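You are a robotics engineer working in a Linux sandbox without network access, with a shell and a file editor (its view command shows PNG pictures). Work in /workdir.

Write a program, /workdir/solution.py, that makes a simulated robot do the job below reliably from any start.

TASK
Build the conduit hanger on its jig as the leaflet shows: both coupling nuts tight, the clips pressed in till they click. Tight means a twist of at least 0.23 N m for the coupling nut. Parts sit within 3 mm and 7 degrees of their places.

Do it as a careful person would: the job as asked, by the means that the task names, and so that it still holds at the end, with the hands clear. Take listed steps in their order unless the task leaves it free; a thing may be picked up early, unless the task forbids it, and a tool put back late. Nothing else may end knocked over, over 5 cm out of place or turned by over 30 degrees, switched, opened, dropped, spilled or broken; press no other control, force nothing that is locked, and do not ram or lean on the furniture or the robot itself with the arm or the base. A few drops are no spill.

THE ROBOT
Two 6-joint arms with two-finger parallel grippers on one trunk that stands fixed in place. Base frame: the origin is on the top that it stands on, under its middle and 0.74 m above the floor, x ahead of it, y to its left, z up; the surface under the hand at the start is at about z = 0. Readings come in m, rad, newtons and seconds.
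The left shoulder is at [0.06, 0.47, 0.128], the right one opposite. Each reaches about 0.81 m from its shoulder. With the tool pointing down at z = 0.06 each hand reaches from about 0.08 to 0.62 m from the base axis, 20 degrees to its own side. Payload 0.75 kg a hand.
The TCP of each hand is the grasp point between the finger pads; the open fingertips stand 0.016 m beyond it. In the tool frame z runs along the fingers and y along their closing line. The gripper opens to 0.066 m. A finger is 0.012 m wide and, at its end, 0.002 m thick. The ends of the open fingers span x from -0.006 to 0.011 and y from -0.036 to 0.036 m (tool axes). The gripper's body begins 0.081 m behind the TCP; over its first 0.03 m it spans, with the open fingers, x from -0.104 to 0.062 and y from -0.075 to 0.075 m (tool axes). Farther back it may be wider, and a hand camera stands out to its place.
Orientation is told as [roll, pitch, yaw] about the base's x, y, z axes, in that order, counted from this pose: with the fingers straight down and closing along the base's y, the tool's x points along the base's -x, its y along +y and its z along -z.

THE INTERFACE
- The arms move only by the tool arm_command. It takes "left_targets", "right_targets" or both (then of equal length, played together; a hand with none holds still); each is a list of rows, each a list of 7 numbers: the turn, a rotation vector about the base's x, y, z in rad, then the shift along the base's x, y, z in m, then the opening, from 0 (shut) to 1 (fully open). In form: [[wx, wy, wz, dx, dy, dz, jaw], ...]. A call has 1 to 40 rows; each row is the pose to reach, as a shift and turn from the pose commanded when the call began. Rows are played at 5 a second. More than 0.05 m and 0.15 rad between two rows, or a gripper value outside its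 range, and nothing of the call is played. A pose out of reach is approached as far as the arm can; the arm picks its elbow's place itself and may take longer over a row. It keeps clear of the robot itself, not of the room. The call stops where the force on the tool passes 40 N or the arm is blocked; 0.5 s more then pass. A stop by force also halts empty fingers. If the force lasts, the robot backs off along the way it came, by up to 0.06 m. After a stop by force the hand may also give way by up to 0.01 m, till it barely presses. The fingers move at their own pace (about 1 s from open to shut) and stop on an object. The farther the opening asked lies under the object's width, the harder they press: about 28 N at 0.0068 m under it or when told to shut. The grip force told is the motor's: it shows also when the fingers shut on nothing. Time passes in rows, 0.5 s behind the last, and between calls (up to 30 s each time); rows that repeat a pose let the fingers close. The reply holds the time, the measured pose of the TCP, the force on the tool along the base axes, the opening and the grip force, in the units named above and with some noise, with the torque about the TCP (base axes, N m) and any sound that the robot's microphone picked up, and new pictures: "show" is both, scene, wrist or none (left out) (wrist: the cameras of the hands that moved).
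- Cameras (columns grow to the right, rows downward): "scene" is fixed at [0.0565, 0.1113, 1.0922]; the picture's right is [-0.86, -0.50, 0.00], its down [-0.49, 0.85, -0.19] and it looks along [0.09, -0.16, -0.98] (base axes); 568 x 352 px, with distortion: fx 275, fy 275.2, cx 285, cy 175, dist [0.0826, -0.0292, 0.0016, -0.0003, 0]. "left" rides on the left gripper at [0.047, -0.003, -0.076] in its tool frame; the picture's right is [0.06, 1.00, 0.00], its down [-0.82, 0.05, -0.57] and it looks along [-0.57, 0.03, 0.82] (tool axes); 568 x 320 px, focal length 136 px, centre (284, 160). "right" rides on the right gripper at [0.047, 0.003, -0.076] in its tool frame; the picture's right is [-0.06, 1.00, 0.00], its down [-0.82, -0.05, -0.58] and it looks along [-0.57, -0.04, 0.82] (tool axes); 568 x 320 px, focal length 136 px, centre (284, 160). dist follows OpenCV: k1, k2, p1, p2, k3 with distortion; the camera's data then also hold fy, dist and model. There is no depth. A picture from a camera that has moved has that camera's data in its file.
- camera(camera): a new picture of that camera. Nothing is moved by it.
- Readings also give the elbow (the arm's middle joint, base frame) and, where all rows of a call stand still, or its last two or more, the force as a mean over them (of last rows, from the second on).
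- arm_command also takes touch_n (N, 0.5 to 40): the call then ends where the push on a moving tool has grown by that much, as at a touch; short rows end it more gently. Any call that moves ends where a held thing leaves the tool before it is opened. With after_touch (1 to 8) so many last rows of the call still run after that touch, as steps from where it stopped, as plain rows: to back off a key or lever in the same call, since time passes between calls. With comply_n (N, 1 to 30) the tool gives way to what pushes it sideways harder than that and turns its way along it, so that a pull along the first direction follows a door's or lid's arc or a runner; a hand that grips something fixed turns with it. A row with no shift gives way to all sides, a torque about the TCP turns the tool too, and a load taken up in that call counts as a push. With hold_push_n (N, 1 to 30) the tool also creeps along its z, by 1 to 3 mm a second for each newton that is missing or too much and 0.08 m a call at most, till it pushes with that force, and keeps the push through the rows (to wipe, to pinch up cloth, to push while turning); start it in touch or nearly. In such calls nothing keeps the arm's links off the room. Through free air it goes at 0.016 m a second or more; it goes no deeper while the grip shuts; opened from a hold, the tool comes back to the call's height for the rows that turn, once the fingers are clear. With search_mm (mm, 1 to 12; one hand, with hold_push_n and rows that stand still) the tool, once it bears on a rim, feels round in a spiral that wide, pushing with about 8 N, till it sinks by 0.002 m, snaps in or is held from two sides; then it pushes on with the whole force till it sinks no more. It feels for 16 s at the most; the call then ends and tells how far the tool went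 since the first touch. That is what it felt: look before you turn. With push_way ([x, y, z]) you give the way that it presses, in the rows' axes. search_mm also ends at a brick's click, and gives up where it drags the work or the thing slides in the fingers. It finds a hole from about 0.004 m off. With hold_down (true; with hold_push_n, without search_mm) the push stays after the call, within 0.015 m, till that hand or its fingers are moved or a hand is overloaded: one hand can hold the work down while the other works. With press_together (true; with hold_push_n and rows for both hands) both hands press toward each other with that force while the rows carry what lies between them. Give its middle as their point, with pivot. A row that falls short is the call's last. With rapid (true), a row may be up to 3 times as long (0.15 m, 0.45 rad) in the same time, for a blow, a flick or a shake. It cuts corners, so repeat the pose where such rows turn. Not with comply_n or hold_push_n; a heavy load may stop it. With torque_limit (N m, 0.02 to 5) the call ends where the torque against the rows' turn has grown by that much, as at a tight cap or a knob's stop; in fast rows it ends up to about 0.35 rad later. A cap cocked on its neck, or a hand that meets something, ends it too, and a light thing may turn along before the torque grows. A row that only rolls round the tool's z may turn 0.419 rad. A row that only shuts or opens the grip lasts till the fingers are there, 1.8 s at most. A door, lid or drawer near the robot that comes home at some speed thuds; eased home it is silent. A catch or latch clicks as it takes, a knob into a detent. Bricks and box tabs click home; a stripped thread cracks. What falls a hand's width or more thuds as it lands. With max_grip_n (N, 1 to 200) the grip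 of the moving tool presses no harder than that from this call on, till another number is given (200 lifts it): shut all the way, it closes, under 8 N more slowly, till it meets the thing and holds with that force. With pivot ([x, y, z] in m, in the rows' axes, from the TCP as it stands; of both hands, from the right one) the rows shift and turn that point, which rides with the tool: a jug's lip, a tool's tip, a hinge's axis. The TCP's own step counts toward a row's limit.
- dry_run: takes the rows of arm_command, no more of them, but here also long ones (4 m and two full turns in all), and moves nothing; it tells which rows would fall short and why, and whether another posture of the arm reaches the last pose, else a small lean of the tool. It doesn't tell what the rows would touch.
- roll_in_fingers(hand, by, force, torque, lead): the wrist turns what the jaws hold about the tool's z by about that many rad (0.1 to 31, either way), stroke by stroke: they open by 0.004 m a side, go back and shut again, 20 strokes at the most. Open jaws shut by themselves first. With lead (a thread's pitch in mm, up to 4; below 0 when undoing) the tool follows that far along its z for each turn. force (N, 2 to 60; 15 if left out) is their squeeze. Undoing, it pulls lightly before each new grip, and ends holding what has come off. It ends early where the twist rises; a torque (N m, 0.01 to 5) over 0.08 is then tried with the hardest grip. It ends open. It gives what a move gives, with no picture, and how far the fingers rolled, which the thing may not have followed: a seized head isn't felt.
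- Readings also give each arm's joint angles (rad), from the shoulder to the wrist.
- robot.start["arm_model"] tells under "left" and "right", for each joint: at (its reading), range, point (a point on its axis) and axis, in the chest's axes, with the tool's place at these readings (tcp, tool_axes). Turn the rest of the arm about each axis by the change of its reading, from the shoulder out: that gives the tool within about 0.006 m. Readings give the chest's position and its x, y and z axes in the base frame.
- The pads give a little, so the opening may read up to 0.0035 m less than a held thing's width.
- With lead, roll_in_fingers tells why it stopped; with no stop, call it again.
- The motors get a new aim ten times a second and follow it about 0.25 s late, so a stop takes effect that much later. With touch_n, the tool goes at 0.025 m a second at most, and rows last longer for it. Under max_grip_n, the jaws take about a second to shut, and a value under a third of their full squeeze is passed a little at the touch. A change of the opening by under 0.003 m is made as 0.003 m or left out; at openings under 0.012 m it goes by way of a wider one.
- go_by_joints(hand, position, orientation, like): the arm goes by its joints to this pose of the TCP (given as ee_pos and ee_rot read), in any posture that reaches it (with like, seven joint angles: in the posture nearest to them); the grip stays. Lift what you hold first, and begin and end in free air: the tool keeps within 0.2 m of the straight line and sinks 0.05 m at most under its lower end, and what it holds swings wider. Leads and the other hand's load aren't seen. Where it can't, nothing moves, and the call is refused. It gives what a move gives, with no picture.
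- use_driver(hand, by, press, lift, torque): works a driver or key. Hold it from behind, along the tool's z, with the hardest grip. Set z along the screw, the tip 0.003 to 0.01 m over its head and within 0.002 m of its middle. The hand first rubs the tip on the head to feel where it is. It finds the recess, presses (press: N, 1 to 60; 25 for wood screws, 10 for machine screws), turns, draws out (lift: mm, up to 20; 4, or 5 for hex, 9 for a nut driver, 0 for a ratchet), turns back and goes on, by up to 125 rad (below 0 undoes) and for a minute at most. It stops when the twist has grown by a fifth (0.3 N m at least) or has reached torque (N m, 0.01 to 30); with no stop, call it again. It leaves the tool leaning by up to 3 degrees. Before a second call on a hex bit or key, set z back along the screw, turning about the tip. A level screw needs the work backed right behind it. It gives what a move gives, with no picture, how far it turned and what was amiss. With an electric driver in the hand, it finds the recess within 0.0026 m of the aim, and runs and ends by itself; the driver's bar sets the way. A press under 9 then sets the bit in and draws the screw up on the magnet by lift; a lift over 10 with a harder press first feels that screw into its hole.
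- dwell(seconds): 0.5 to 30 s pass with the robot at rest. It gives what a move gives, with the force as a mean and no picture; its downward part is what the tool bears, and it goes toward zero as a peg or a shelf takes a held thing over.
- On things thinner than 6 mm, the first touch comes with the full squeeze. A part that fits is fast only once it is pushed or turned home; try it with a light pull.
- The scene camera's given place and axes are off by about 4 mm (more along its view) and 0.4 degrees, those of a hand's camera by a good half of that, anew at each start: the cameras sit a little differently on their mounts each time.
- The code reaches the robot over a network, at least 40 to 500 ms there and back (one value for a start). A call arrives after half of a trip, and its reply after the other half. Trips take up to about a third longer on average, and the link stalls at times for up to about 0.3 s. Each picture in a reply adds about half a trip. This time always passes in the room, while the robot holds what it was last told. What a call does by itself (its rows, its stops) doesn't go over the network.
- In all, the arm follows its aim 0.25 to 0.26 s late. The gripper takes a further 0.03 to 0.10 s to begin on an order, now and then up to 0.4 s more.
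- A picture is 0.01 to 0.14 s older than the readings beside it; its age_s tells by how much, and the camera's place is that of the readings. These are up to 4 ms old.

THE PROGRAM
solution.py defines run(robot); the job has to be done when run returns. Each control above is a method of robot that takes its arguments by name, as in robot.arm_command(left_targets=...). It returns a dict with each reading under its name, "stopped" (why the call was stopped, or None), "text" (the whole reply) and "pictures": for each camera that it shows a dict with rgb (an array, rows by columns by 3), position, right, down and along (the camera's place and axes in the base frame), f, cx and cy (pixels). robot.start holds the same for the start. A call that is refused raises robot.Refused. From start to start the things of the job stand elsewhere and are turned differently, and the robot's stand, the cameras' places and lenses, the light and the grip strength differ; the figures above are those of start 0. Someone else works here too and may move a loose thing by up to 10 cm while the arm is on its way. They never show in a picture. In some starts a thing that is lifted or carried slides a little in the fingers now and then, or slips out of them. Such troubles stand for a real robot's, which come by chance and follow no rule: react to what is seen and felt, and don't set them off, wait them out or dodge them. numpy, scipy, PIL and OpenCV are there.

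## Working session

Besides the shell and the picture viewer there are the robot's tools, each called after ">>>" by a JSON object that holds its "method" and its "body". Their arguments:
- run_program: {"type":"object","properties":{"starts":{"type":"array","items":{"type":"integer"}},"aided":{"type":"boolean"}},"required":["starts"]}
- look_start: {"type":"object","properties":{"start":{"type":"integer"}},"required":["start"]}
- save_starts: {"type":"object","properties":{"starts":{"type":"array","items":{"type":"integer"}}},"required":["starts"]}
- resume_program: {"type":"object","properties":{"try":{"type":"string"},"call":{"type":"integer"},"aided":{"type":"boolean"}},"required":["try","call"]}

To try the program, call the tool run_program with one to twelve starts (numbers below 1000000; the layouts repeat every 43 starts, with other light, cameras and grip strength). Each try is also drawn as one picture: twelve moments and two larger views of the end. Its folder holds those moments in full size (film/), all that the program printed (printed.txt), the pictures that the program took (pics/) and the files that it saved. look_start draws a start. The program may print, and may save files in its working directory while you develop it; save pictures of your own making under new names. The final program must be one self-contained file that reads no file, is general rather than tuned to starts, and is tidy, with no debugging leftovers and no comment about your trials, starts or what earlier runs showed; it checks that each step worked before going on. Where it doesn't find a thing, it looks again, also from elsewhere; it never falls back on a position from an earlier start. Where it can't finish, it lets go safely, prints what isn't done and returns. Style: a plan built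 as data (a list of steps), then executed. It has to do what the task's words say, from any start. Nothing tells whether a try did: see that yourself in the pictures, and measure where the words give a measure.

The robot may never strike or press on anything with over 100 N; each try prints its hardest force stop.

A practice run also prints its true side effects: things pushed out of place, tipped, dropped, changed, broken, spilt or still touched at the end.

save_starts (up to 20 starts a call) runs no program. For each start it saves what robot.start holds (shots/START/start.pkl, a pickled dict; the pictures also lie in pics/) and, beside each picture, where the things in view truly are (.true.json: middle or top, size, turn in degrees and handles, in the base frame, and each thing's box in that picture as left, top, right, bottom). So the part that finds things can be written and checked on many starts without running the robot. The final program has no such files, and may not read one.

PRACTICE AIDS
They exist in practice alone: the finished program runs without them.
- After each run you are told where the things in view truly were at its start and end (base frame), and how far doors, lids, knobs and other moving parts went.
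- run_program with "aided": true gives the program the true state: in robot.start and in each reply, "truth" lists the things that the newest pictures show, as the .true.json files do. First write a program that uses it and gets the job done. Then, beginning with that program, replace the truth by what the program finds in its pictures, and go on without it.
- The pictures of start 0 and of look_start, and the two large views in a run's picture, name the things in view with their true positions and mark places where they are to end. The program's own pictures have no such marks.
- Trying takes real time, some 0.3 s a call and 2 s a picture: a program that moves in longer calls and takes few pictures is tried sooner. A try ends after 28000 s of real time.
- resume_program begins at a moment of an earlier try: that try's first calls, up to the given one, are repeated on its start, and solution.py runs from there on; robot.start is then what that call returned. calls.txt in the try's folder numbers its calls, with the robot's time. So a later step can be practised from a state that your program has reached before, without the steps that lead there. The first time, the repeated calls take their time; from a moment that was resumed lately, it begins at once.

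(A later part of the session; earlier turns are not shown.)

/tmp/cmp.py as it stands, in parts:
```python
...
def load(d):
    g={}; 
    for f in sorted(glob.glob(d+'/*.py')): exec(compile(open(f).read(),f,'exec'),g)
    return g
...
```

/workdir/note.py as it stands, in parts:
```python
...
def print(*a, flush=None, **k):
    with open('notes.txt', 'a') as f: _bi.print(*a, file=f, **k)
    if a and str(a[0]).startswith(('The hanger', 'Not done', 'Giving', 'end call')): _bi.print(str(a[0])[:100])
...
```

View /tmp/ends.png

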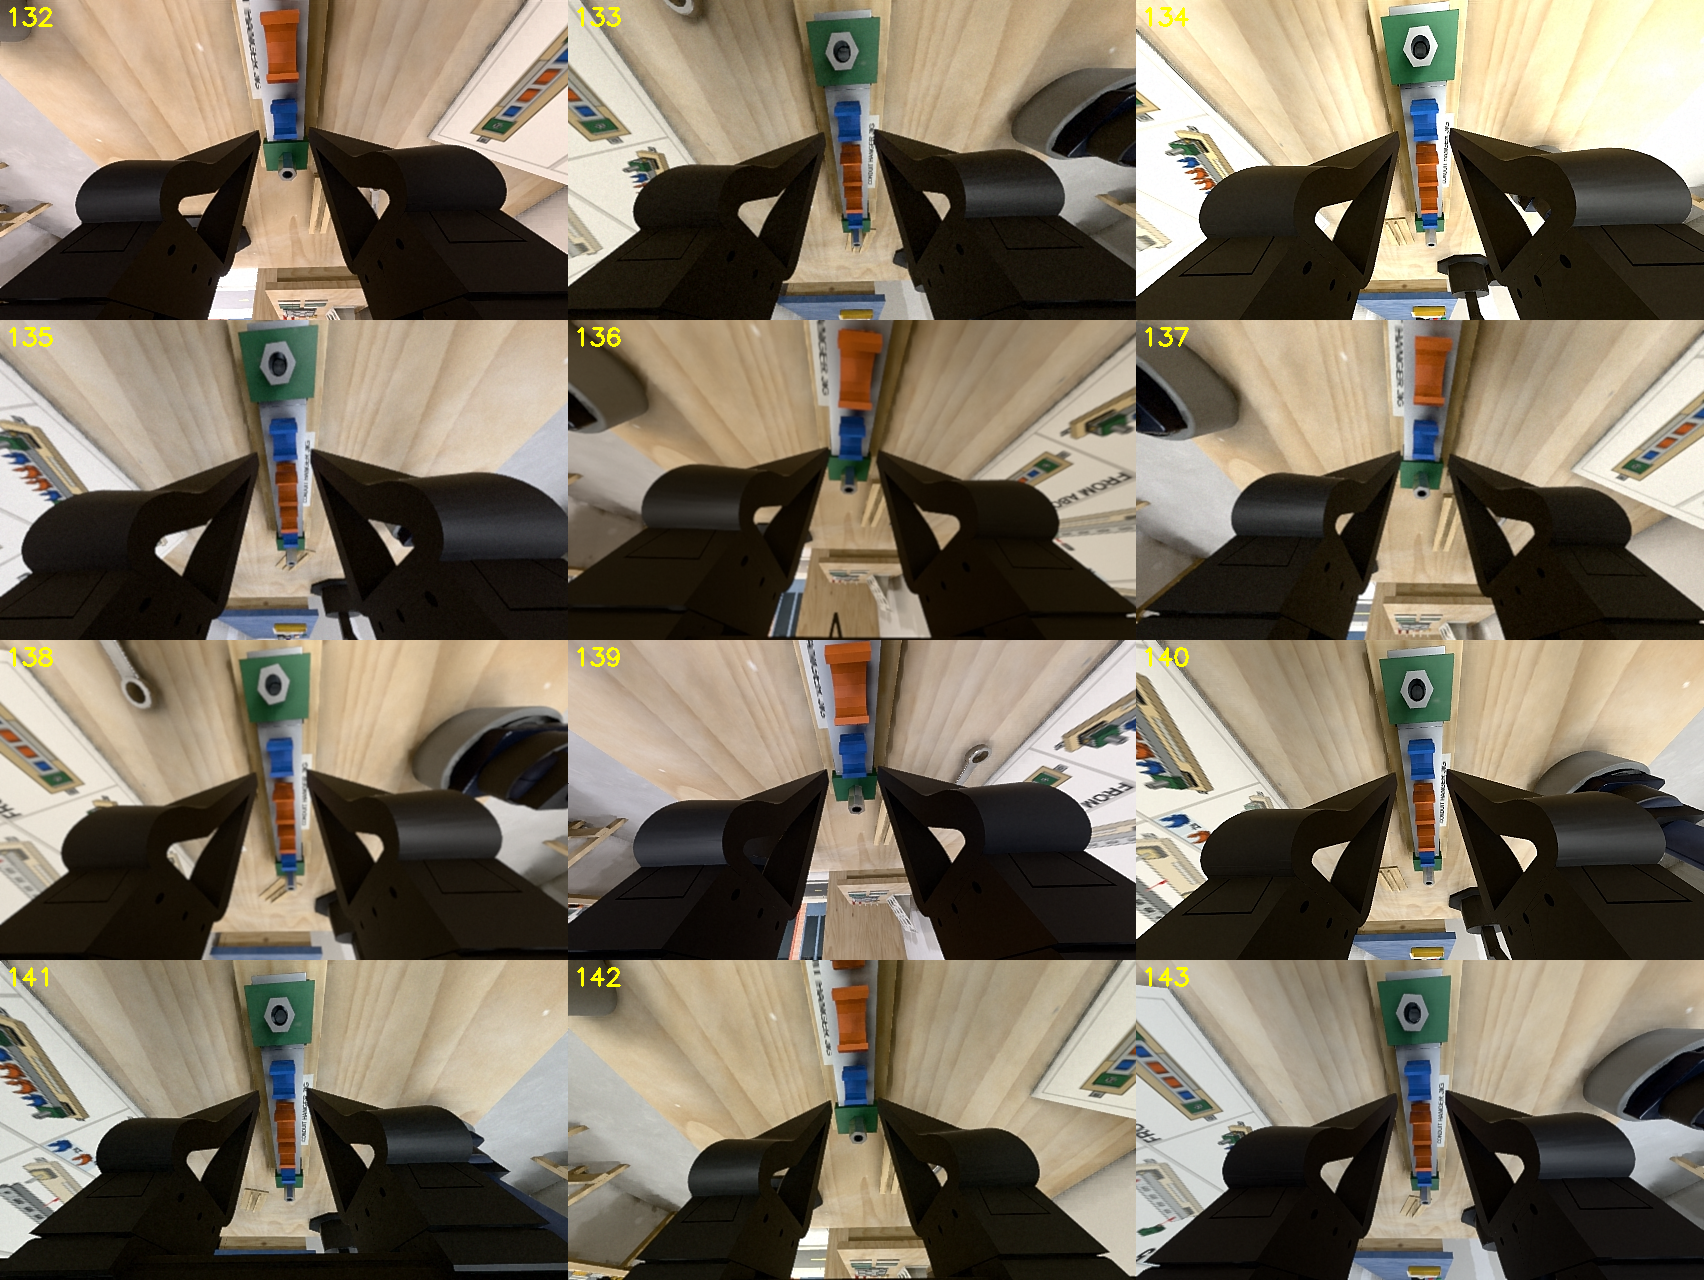

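```bash
cd /workdir; ls runs/038_start133/pics/*.png | sed 's/.*\///' | tr '\n' ' ' | cut -c1-2200; echo; awk '$2>290 && $2<900 && NR%12==0 {printf "%s:%s ", $1,$2}' runs/038_start133/calls.txt
```

```text
000_left.png 000_right.png 000_scene.png 005_left.png 006_left.png 007_left.png 009_left.png 010_left.png 011_left.png 013_left.png 014_left.png 015_left.png 016_left.png 019_right.png 021_right.png 022_right.png 023_right.png 024_right.png 026_right.png 027_right.png 028_right.png 030_right.png 031_right.png 032_right.png 034_right.png 035_right.png 037_right.png 038_right.png 040_right.png 041_right.png 043_right.png 046_left.png 047_left.png 049_left.png 050_left.png 052_left.png 054_left.png 055_left.png 057_left.png 058_left.png 060_left.png 061_left.png 066_left.png 068_left.png 078_left.png 087_left.png 098_left.png 099_left.png 100_left.png 101_left.png 102_left.png 107_left.png 108_left.png 126_left.png 127_left.png 129_left.png 130_left.png 131_left.png 136_left.png 137_left.png 155_left.png 157_left.png 158_left.png 159_left.png 160_left.png 166_left.png 167_left.png 190_left.png 191_left.png 192_left.png 193_left.png 194_left.png 200_left.png 201_left.png 211_left.png 221_left.png 229_left.png 236_left.png 249_left.png 259_left.png 271_left.png 279_left.png 286_left.png 296_left.png 304_left.png 305_left.png 309_left.png 310_left.png 314_left.png 319_left.png 330_left.png 333_left.png 338_left.png 343_left.png 347_left.png 356_left.png 362_left.png 372_left.png 380_left.png 381_left.png 382_left.png 383_left.png 384_left.png 385_left.png 386_left.png 387_left.png 388_left.png 394_left.png 395_left.png 417_left.png 418_left.png 419_left.png 420_left.png 421_left.png 426_left.png 427_left.png 441_left.png 442_left.png 443_left.png 444_left.png 445_left.png 449_left.png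 451_left.png 466_left.png 467_left.png 468_left.png 469_left.png 472_right.png 477_right.png 484_right.png 486_left.png 492_left.png 500_left.png 501_left.png 505_left.png 506_left.png 582_left.png 584_right.png 585_right.png 586_right.png 591_right.png 599_right.png 600_right.png 605_right.png 606_right.png 676_right.png 677_right.png 678_right.png 679_right.png 683_right.png 690_right.png 691_right.png 692_right.png 693_right.png 699_right.png 700_right.png 730_right.png 731_right.png 732_right.png 733_right.png 737_right.png 745_right.png 747_left.png 752_left.png 753_left.png 772_lef

120:297.2 132:326.1 144:350.5 156:366.1 168:410.2 180:432.1 192:452.9 204:477.3 216:499.5 228:522.1 240:546.0 252:568.5 264:592.2 276:619.0 288:643.5 300:667.6 312:690.1 324:712.6 336:736.0 348:777.9 360:798.4 372:821.2 384:851.7 396:879.2 
```

```bash
cd /workdir; sed -n 1,290p solution.py
```

```text
"""Builds the conduit hanger on its jig with two arms, guided by the hand cameras."""
import collections
import contextlib
import copy
import itertools

import cv2
import numpy as np
from scipy import fft, ndimage
from scipy.optimize import least_squares
from scipy.spatial import cKDTree
from scipy.spatial.transform import Rotation

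MM = 1e-3
DEG = np.pi / 180
UP = np.array([0.0, 0.0, 1.0])


class Trouble(Exception):
    """A step did not work out; the caller may look again and retry."""


# ---------------------------------------------------------------- rigid motions

def rot_x(a):
    c, s = np.cos(a), np.sin(a)
    return np.array([[1, 0, 0], [0, c, -s], [0, s, c]])


def rot_y(a):
    c, s = np.cos(a), np.sin(a)
    return np.array([[c, 0, s], [0, 1, 0], [-s, 0, c]])


def rot_z(a):
    c, s = np.cos(a), np.sin(a)
    return np.array([[c, -s, 0], [s, c, 0], [0, 0, 1]])


def frame(turn=None, place=(0, 0, 0)):
    T = np.eye(4)
    if turn is not None:
        T[:3, :3] = turn
    T[:3, 3] = place
    return T


def shift(x=0.0, y=0.0, z=0.0):
    return frame(None, (x, y, z))


def inverse(T):
    return frame(T[:3, :3].T, -T[:3, :3].T @ T[:3, 3])


def carry(T, points):
    return np.asarray(points) @ T[:3, :3].T + T[:3, 3]


def nudged(T, step):
    """T turned about its own origin by step[:3] and shifted by step[3:], both in the outer axes."""
    return frame(cv2.Rodrigues(np.float64(step[:3]))[0] @ T[:3, :3], T[:3, 3] + step[3:])


def step_to(A, B):
    """The step that nudges B onto A."""
    R = A[:3, :3] @ B[:3, :3].T
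    axis, cosine = np.array([R[2, 1] - R[1, 2], R[0, 2] - R[2, 0], R[1, 0] - R[0, 1]]), R.trace() - 1
    if cosine < -1.9:
        return np.concatenate([Rotation.from_matrix(R).as_rotvec(), A[:3, 3] - B[:3, 3]])
    return np.concatenate([axis * np.arctan2(length(axis), cosine) / (length(axis) + 1e-30), A[:3, 3] - B[:3, 3]])


def length(v):
    return float(np.linalg.norm(v))


FINGERS_DOWN = np.diag([-1.0, 1.0, -1.0])


def tool_pose(place, yaw=0.0, pitch=0.0, roll=0.0):
    return frame(rot_z(yaw) @ rot_y(pitch) @ rot_x(roll) @ FINGERS_DOWN, place)


# ---------------------------------------------------------------- kinematics

SIDE = {'left': 1, 'right': -1}
UPPER_ARM, FOREARM, HAND = np.array([0.0596, 0.0, 0.3]), 0.3, 0.1998


def shoulder(side):
    return np.array([0.06, 0.47 * SIDE[side], 0.128])


def chain(q, side):
    """The tool's pose, and a point on and the direction of each joint's axis."""
    base = rot_z(q[0])
    upper = base @ rot_y(q[1])
    fore = upper @ rot_y(q[2])
    rolled = fore @ rot_z(q[3])
    bent = rolled @ rot_y(q[4])
    start = shoulder(side)
    elbow = start + upper @ UPPER_ARM
    wrist = elbow + fore[:, 2] * FOREARM
    points = np.array([start, start, elbow, wrist, wrist, wrist])
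    axes = np.array([UP, base[:, 1], base[:, 1], fore[:, 2], rolled[:, 1], bent[:, 2]])
    return frame(bent @ rot_z(q[5]), wrist + bent[:, 2] * HAND), points, axes


def forward(q, side):
    return chain(q, side)[0]


def jacobian(q, side, point=None):
    T, points, axes = chain(q, side)
    return np.vstack([axes.T, np.cross(axes, (T[:3, 3] if point is None else point) - points).T])


def joints_for(T, side):
    """Joint angles for a pose or a stack of poses, elbow up; NaN where the arm is too short."""
    turn = T[..., :3, :3]
    wrist = T[..., :3, 3] - turn[..., 2] * HAND - shoulder(side)
    out, span = np.hypot(wrist[..., 0], wrist[..., 1]), length(UPPER_ARM)
    crook = np.arctan2(UPPER_ARM[0], UPPER_ARM[2])
    with np.errstate(invalid='ignore'):
        bend = np.arccos((out ** 2 + wrist[..., 2] ** 2 - span ** 2 - FOREARM ** 2) / (2 * span * FOREARM))
    q0 = np.arctan2(wrist[..., 1], wrist[..., 0])
    q1 = np.arctan2(out, wrist[..., 2]) - np.arctan2(FOREARM * np.sin(bend), span + FOREARM * np.cos(bend)) - crook
    q2 = bend + crook
    c, s, ce, se = (v[..., None] for v in (np.cos(q0), np.sin(q0), np.cos(q1 + q2), np.sin(q1 + q2)))
    ahead = c * turn[..., 0, :] + s * turn[..., 1, :]
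    x, y = ce * ahead - se * turn[..., 2, :], c * turn[..., 1, :] - s * turn[..., 0, :]
    z = se * ahead + ce * turn[..., 2, :]
    return np.stack([q0, q1, q2, np.arctan2(y[..., 2], x[..., 2]), np.arccos(np.clip(z[..., 2], -1, 1)),
                     np.arctan2(z[..., 1], -z[..., 0])], -1)


def gravity_torques(q, side):
    """Roughly what the arm's own weight asks of each joint, in N m."""
    T, points, axes = chain(q, side)
    masses = [(1, 1.0, (points[0] + points[2]) / 2), (2, 1.0, (points[2] + points[3]) / 2),
              (5, 0.9, points[3] + 0.07 * T[:3, 2] - 0.015 * T[:3, 0])]
    torques = np.zeros(6)
    for last, mass, centre in masses:
        arm = centre - points
        torques[:last + 1] += (9.8 * mass * (arm[:, 0] * axes[:, 1] - arm[:, 1] * axes[:, 0]))[:last + 1]
    return torques


# ---------------------------------------------------------------- shapes (outlines in mm)

def rectangle(width, depth, x=0.0, y=0.0):
    return np.array([[-width, -depth], [width, -depth], [width, depth], [-width, depth]]) / 2 + [x, y]


def arc(radius, angles, x=0.0, y=0.0):
    return np.c_[radius * np.cos(angles) + x, radius * np.sin(angles) + y]


def circle(diameter, x=0.0):
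    return arc(diameter / 2, np.arange(16) * np.pi / 8, x)


def hexagon(across_flats):
    return arc(across_flats / np.sqrt(3), (np.arange(6) + 0.5) * np.pi / 3)


def outward(side):
    return np.r_[side[1], -side[0], 0] / length(side)


SIDEWAYS = frame(rot_x(np.pi / 2))


class Prism:
    """An outline with holes, drawn out along the z of its own axes."""

    def __init__(self, outline, low, high, holes=(), axes=np.eye(4), shiny=False):
        loops = [np.asarray(outline) * MM] + [np.asarray(hole)[::-1] * MM for hole in holes]
        self.corners = np.vstack(loops)
        self.sides = np.vstack([np.roll(loop, -1, 0) - loop for loop in loops])
        self.sides_before = np.vstack([loop - np.roll(loop, 1, 0) for loop in loops])
        self.low, self.high, self.axes, self.back = low * MM, high * MM, axes, inverse(axes)
        self.rings = [carry(axes, np.c_[loops[0], np.full(len(loops[0]), z)]) for z in (self.low, self.high)]
        self.normals = np.array([-UP, UP, *map(outward, self.sides_before[:len(outline)])]) @ axes[:3, :3].T
        self.shiny = shiny

    def edges(self):
        """Each edge as its start, its run and the normals of the faces on its left and on its right."""
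        for corner, side, before in zip(self.corners, self.sides, self.sides_before):
            foot, head, run = np.r_[corner, self.low], np.r_[corner, self.high], np.r_[side, 0]
            for start, *ways in ((head, run, UP, outward(side)), (foot, run, outward(side), -UP),
                                 (foot, head - foot, outward(before), outward(side))):
                yield carry(self.axes, start), *(self.axes[:3, :3] @ way for way in ways)

    def contains(self, points):
        p = carry(self.back, points)
        with np.errstate(all='ignore'):
            share = (p[:, 1:2] - self.corners[:, 1]) / self.sides[:, 1]
            crossed = (share >= 0) & (share < 1) & (self.corners[:, 0] + share * self.sides[:, 0] > p[:, :1])
        return (crossed.sum(1) % 2 == 1) & (p[:, 2] > self.low) & (p[:, 2] < self.high)

    def hit(self, origin, rays):
        """How many ray lengths lie between the origin and the prism; infinite for a miss."""
        o, d = carry(self.back, origin), rays @ self.back[:3, :3].T
        e, w = self.sides, self.corners - o[:2]
        with np.errstate(all='ignore'):
            det = d[:, :1] * e[:, 1] - d[:, 1:2] * e[:, 0]
            t = (w[:, 0] * e[:, 1] - w[:, 1] * e[:, 0]) / det
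            share = (w[:, 0] * d[:, 1:2] - w[:, 1] * d[:, :1]) / det
            crossed, z = (share >= 0) & (share < 1), o[2] + t * d[:, 2:]
            first = np.where(crossed & (t > 0) & (z >= self.low) & (z <= self.high), t, np.inf).min(1)
            for level in (self.low, self.high):
                cap = (level - o[2]) / d[:, 2]
                inside = (crossed & (t > cap[:, None])).sum(1) % 2 == 1
                first = np.where(inside & (cap > 0) & (cap < first), cap, first)
        return first


class Solid:
    """A union of prisms in one colour class, with points about 1 mm apart along its true edges."""

    def __init__(self, ink, *prisms):
        self.ink, self.prisms = ink, prisms
        rows, shiny = [], []
        for prism in prisms:
            for start, run, n1, n2 in prism.edges():
                count = max(1, round(length(run) / MM))
                rows += [(start + run * (k + 0.5) / count, run / count, n1, n2) for k in range(count)]
                shiny += [prism.shiny] * count
        points, runs, n1, n2 = np.array(rows).transpose(1, 0, 2)
        across = np.cross(runs, n1) / np.linalg.norm(runs, axis=1, keepdims=True)
        filled = sum(self.contains(points + 0.1 * MM * (np.cos(a) * n1 + np.sin(a) * across)) * 1
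                     for a in (np.arange(8) + 0.5) * np.pi / 4)
        blunt = (n1 * n2).sum(1) > 0.8
        real = np.where(blunt, filled < 6, (filled != 4) & (filled != 8))
        self.points, self.runs, self.n1, self.n2 = points[real], runs[real], n1[real], n2[real]
        self.sharp, self.shiny, self.rank = ~blunt[real], np.array(shiny)[real], np.arange(real.sum()) * 0.6180340 % 1
        self.corners = np.vstack([ring for prism in prisms for ring in prism.rings])
        self.centre = (self.corners.min(0) + self.corners.max(0)) / 2
        self.radius = np.linalg.norm(self.corners - self.centre, axis=1).max()

    def contains(self, points):
        return np.any([prism.contains(points) for prism in self.prisms], 0)

    def hit(self, origin, rays):
        to_centre = self.centre - origin
        along = rays @ to_centre / np.linalg.norm(rays, axis=1)
        near = np.nonzero(to_centre @ to_centre - along ** 2 < self.radius ** 2)[0]
        first = np.full(len(rays), np.inf)
        if len(near):
            first[near] = np.min([prism.hit(origin, rays[near]) for prism in self.prisms], 0)
        return first


def clip_solid(ink, radius):
    angles, middle = np.radians(np.linspace(-214.2, 34.2, 11)), radius + 10.7
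    ring = np.vstack([arc(radius + 0.1, angles, 0, middle), arc(radius - 3.9, angles[::-1], 0, middle)])
    return Solid(ink, Prism(ring, -11, 11, axes=SIDEWAYS), Prism(rectangle(2 * radius - 0.5, 22), 8, 13.4),
                 Prism(rectangle(25.8, 11.5), 0, 8))


BOARD_TOP, TRAY_FLOOR, WASHER_TOP, HALF_SPAN = np.array([18, 24.4, 30.4, 125]) * MM
POCKET = Solid('dark', Prism(rectangle(51, 51), 18, 27.9, [rectangle(45, 45)]),
               Prism(rectangle(45, 45), 18, 24.4, [hexagon(18)]))
BOARD = Solid(None, Prism(rectangle(340, 83), 0, 18))
TAB, LABEL = Solid(None, Prism(rectangle(26, 26), 0, 6)), Solid(None, Prism(rectangle(136, 17), 17, 18))
LEAFLET_WIDTH, LEAFLET_DEPTH, LEAFLET_HEIGHT = 420, 193, 265
LEAFLET = Solid(None, Prism([[-LEAFLET_DEPTH / 2, 0], [LEAFLET_DEPTH / 2, 0], [0, LEAFLET_HEIGHT]],
                            -LEAFLET_WIDTH / 2, LEAFLET_WIDTH / 2, axes=SIDEWAYS))
OWN_BODY = [(Solid(None, Prism(circle(96), 0, 60)), np.eye(4)),
            *[(Solid(None, Prism(circle(206), 0, 20)), shift(*shoulder(side)[:2])) for side in SIDE]]
SOLIDS = {
    'bolt': Solid('metal', Prism(hexagon(17), 0, 6.4, shiny=True), Prism(circle(10), 6.4, 48)),
    'square washer': Solid('yellow', Prism(rectangle(41, 41), 0, 6, [circle(11.4)])),
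    'strut': Solid('metal', Prism(rectangle(300, 41), 19, 21, [circle(11.5, x) for x in (-125, 125)]
                                  + [rectangle(26.9, 13.7, x) for x in (-75, -25, 25, 75)]),
                   *[Prism(rectangle(300, 2, 0, y), 0, 19) for y in (-19.5, 19.5)]),
    'saddle washer': Solid('green', Prism(rectangle(40, 52), 10.6, 16, [circle(11.4)]),
                           *[Prism(rectangle(40, 4.5, 0, y), 0, 10.6) for y in (-23.75, 23.75)]),
    'coupling nut': Solid('metal', Prism(hexagon(17), 0, 30, [circle(10)], shiny=True)),
    'small clip': clip_solid('blue', 15.5),
    'large clip': clip_solid('orange', 19),
}


# ---------------------------------------------------------------- pictures

FINGER_OUTLINE = np.array([[0, -1, 18], [10, -1, 16], [10, -3, 16], [20, -28, -37], [27, -8, -45], [27, -60, -45],
                           [29, -200, -52], [0, -200, -70], [-13, -5, -71], [-22, -6, -57]]) * MM
```

```bash
cd /workdir; python - <<'EOF'
import glob,cv2,numpy as np
ims=[]
for s in '191 194 200 201 221 259 310 333 382 385 395 417'.split():
    im=cv2.imread('runs/038_start133/pics/%s_left.png'%s); cv2.putText(im,str(s),(5,25),0,0.8,(0,255,255),2); ims.append(im)
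cv2.imwrite('/tmp/s133.png',np.vstack([np.hstack(ims[i:i+3]) for i in range(0,12,3)]))
EOF
```

```text
(no output)
```

View /tmp/s133.png

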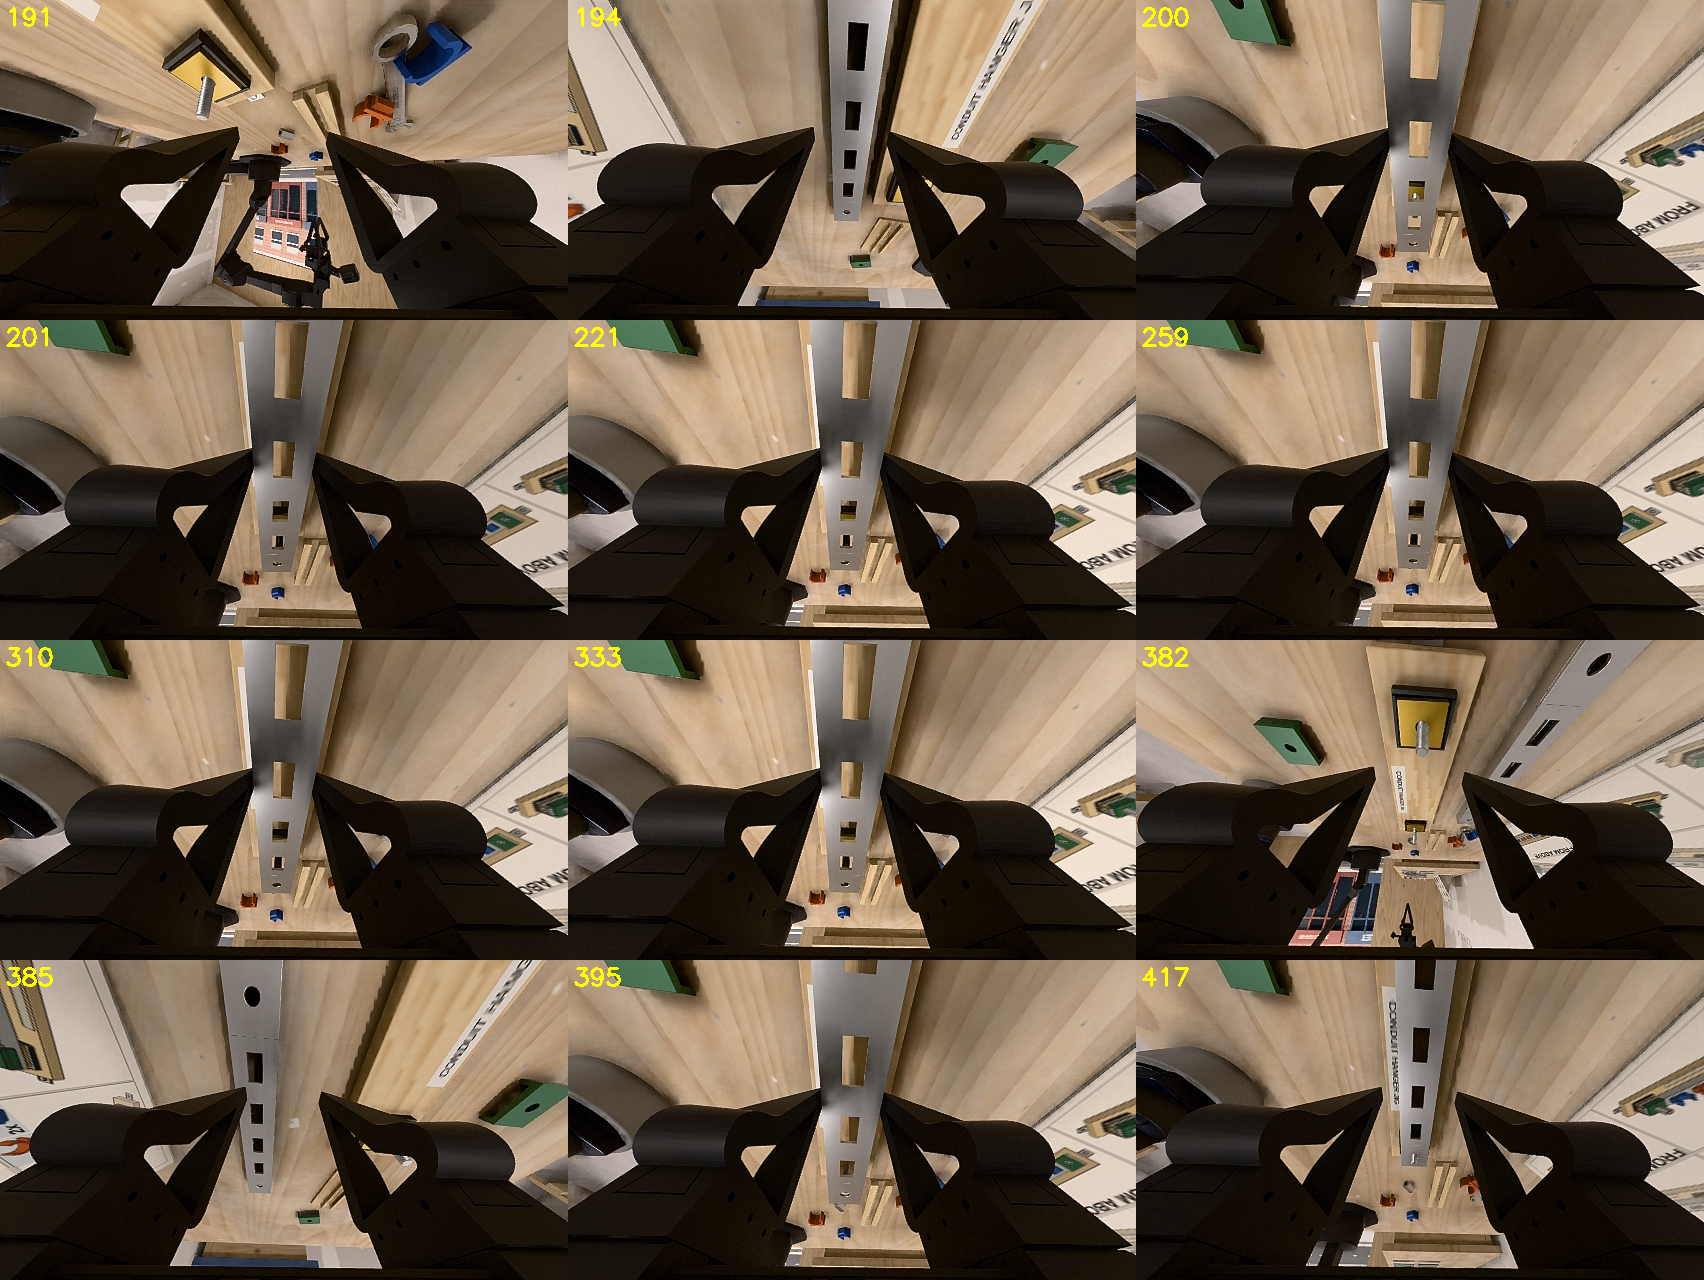

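```bash
cd /workdir; grep -n '#' solution.py | grep -v -- '-----' ; grep -n -i 'start [0-9]\|trial\|earlier run\|debug\|TODO\|practice\|tuned' solution.py; grep -n 'print(' solution.py
```

```text
587:# What an arm's readings leave out: the offsets of its six joints, then a step of its camera and a step of its foot.
2141:# A step names a part and its seat, in mm: the place along the jig, the height, how far short of that the lowering
2142:# ends, and how far above there the part first meets its neighbours. Last comes the method that fits it.
478:        """The step that lays most edge points on edges of the picture, by narrowing random trials."""
976:def footprint(points):
1012:        return footprint(carry(self.pose, self.kind.solid.corners))
1031:                mask = footprint(corners)
1080:        return footprint(carry(self.jig, BOARD.corners))
1528:    return footprint(carry(pose, np.c_[rectangle(203, 47) * MM, np.zeros(4)])) & (merit > 0.15)
1536:    return footprint(carry(pose, np.c_[rectangle(260, 20) * MM, np.zeros(4)])) & (merit > 0.15)
1543:               key=lambda pose: paper[footprint(carry(pose, LABEL.corners))].mean())
1602:                print('A survey view was left out: %s.' % trouble)
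1692:                print('Surveying again: %s.' % trouble)
2081:                print('Taking hold of the nut again: %s.' % trouble)
2203:                    print('A %s was not moved aside: %s.' % (part.kind.name, trouble))
2234:                print('Displaced: %s.' % describe(step))
2246:        print('The twist on %s came to %.2f N m.' % (describe(step), twist))
2294:                print('Trouble with %s: %s.' % (describe(step), trouble))
2308:                    print('Trouble withdrawing the %s arm: %s.' % (arm.side, trouble))
2316:        print('Giving up: %s.' % trouble)
2319:    print('Not done: %s.' % '; '.join(left) if left else 'The hanger is built.')
```

```bash
cd /workdir; python - <<'EOF'
import glob,cv2,numpy as np,json
ims=[]
for s in '009 166 190 192 193 194 305 380 383 384 386 387'.split():
    im=cv2.imread('runs/038_start133/pics/%s_left.png'%s); cv2.putText(im,str(s),(5,25),0,0.8,(0,255,255),2); ims.append(im)
    j=json.load(open('runs/038_start133/pics/%s_left.json'%s)); print(s,j.get('position'))
cv2.imwrite('/tmp/s133.png',np.vstack([np.hstack(ims[i:i+3]) for i in range(0,12,3)]))
print(j)
EOF
cat cases.py | cut -c1-260
```

```text
009 [0.2746, 0.1455, 0.2597]
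166 [0.2767, -0.0108, 0.1587]
190 [0.2777, -0.0011, 0.1546]
192 [0.418, 0.1474, 0.134]
193 [0.3289, 0.0974, 0.1456]
194 [0.3677, 0.0471, 0.1478]
305 [0.4001, 0.1631, 0.152]
380 [0.3955, 0.1644, 0.1529]
383 [0.2789, -0.0069, 0.1482]
384 [0.3848, -0.039, 0.1416]
386 [0.4066, 0.1012, 0.1523]
387 [0.4048, 0.2015, 0.1268]
{'position': [0.4048, 0.2015, 0.1268], 'right': [-0.9953, -0.077, 0.059], 'down': [-0.0842, 0.9876, -0.1322], 'along': [-0.0481, -0.1366, -0.9894], 'f': 136.1, 'cx': 284.0, 'cy': 160.0, 'age_s': 0.022}
from t52 import *
import json
def shots(run,lo,hi):
    """(call, side, picture, truth) for calls lo..hi, and the builder as restored before lo"""
    out=[]; h=None
    for i,(n,k,r) in enumerate(records(run)):
        if i>hi: break
        if i>=lo and r['pictures']:
            if h is None: h=restored(run,i+1 if os.path.exists(f'runs/{run}/state{i}.pkl') else i,r)
            for a in h.arms:
                if a.side in r['pictures']: a.take(r); out.append((i,a.side,a.picture(),r.get('truth',[])))
    return h,out
def json_pic(h,run,name,gap=0.066):
    a=h.arms[name.endswith('right')]; j=json.load(open(f'runs/{run}/pics/{name}.json')); j['rgb']=cv2.imread(f'runs/{run}/pics/{name}.png')[...,::-1].copy()
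    cam=frame(Rotation.from_matrix(np.array([j['right'],j['down'],j['along']]).T).as_matrix(),j['position'])
    q=joints_for(cam@inverse(a.told_mount),a.side)
    return Picture(j,q,a.tool_at(q,a.errors),a.mount(a.errors),gap,a.warmth),a.tool_at(q,a.errors)
def first_rec(run): return next(records(run))[2]
if __name__=='__main__':
    C={}
    def add(key,run,lo,hi):
        h,o=shots(run,lo,hi); print(key,[(i,s[0]) for i,s,_,_ in o]); C[key]=(h.bench,[p for _,_,p,_ in o],[t for *_,T in o for t in T])
    add('b118','032_start118',69,72); add('b118s','032_start118',73,96); add('b121','032_start121',55,57); add('b121s','032_start121',82,105)
    add('b117','032_start117',53,56); add('b119','032_start119',69,72)
    for s,c in ((116,167),(120,172),(118,485),(115,168),(122,167),(114,151)): add('s%d'%s,'032_start%d'%s,c+1,c+8)
    h=restored('034_start123',60,first_rec('034_start123')); h.bench.parts=[p for p in h.bench.parts if p.fitted or p.kind.name!='bolt']
    for key,names in (('b123',['134_right','135_right','136_right']),('b123a',['108_left','110_left']),('b123b',['122_left','123_left']),('b123s',[os.path.basename(f)[:-4] for f in sorted(glob.glob('runs/033_start123/pics/*.png')) if 237<=int(os.path.basename(
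        ('sp1',['137_right','139_right']),('sp2',['154_right','155_right']),('sp3',['179_right','180_right']),('sp4',['192_left','194_left'])):
        C[key]=(h.bench,[json_pic(h,'033_start123',n)[0] for n in names],[])
    def strip(b): return dict(b.__dict__,parts=[dict(p.__dict__,kind=p.kind.name) for p in b.parts])
    pickle.dump({k:(strip(b),[p.__dict__ for p in ps],T) for k,(b,ps,T) in C.items()},open('/tmp/cases.pkl','wb'))
def case(key,_c={}):
    if not _c: _c.update(pickle.load(open('/tmp/cases.pkl','rb')))
    d,ps,T=_c[key]; b=Bench(); b.__dict__.update(copy.deepcopy(d)); parts=[]
    for x in b.parts: p=Part(KINDS[x['kind']],x['pose']); p.__dict__.update({**x,'kind':p.kind}); parts.append(p)
    b.parts=parts; out=[]
    for x in ps: p=Picture.__new__(Picture); p.__dict__=dict(x); out.append(p)
    h=Builder.__new__(Builder); h.bench=b
    return h,out,T
```

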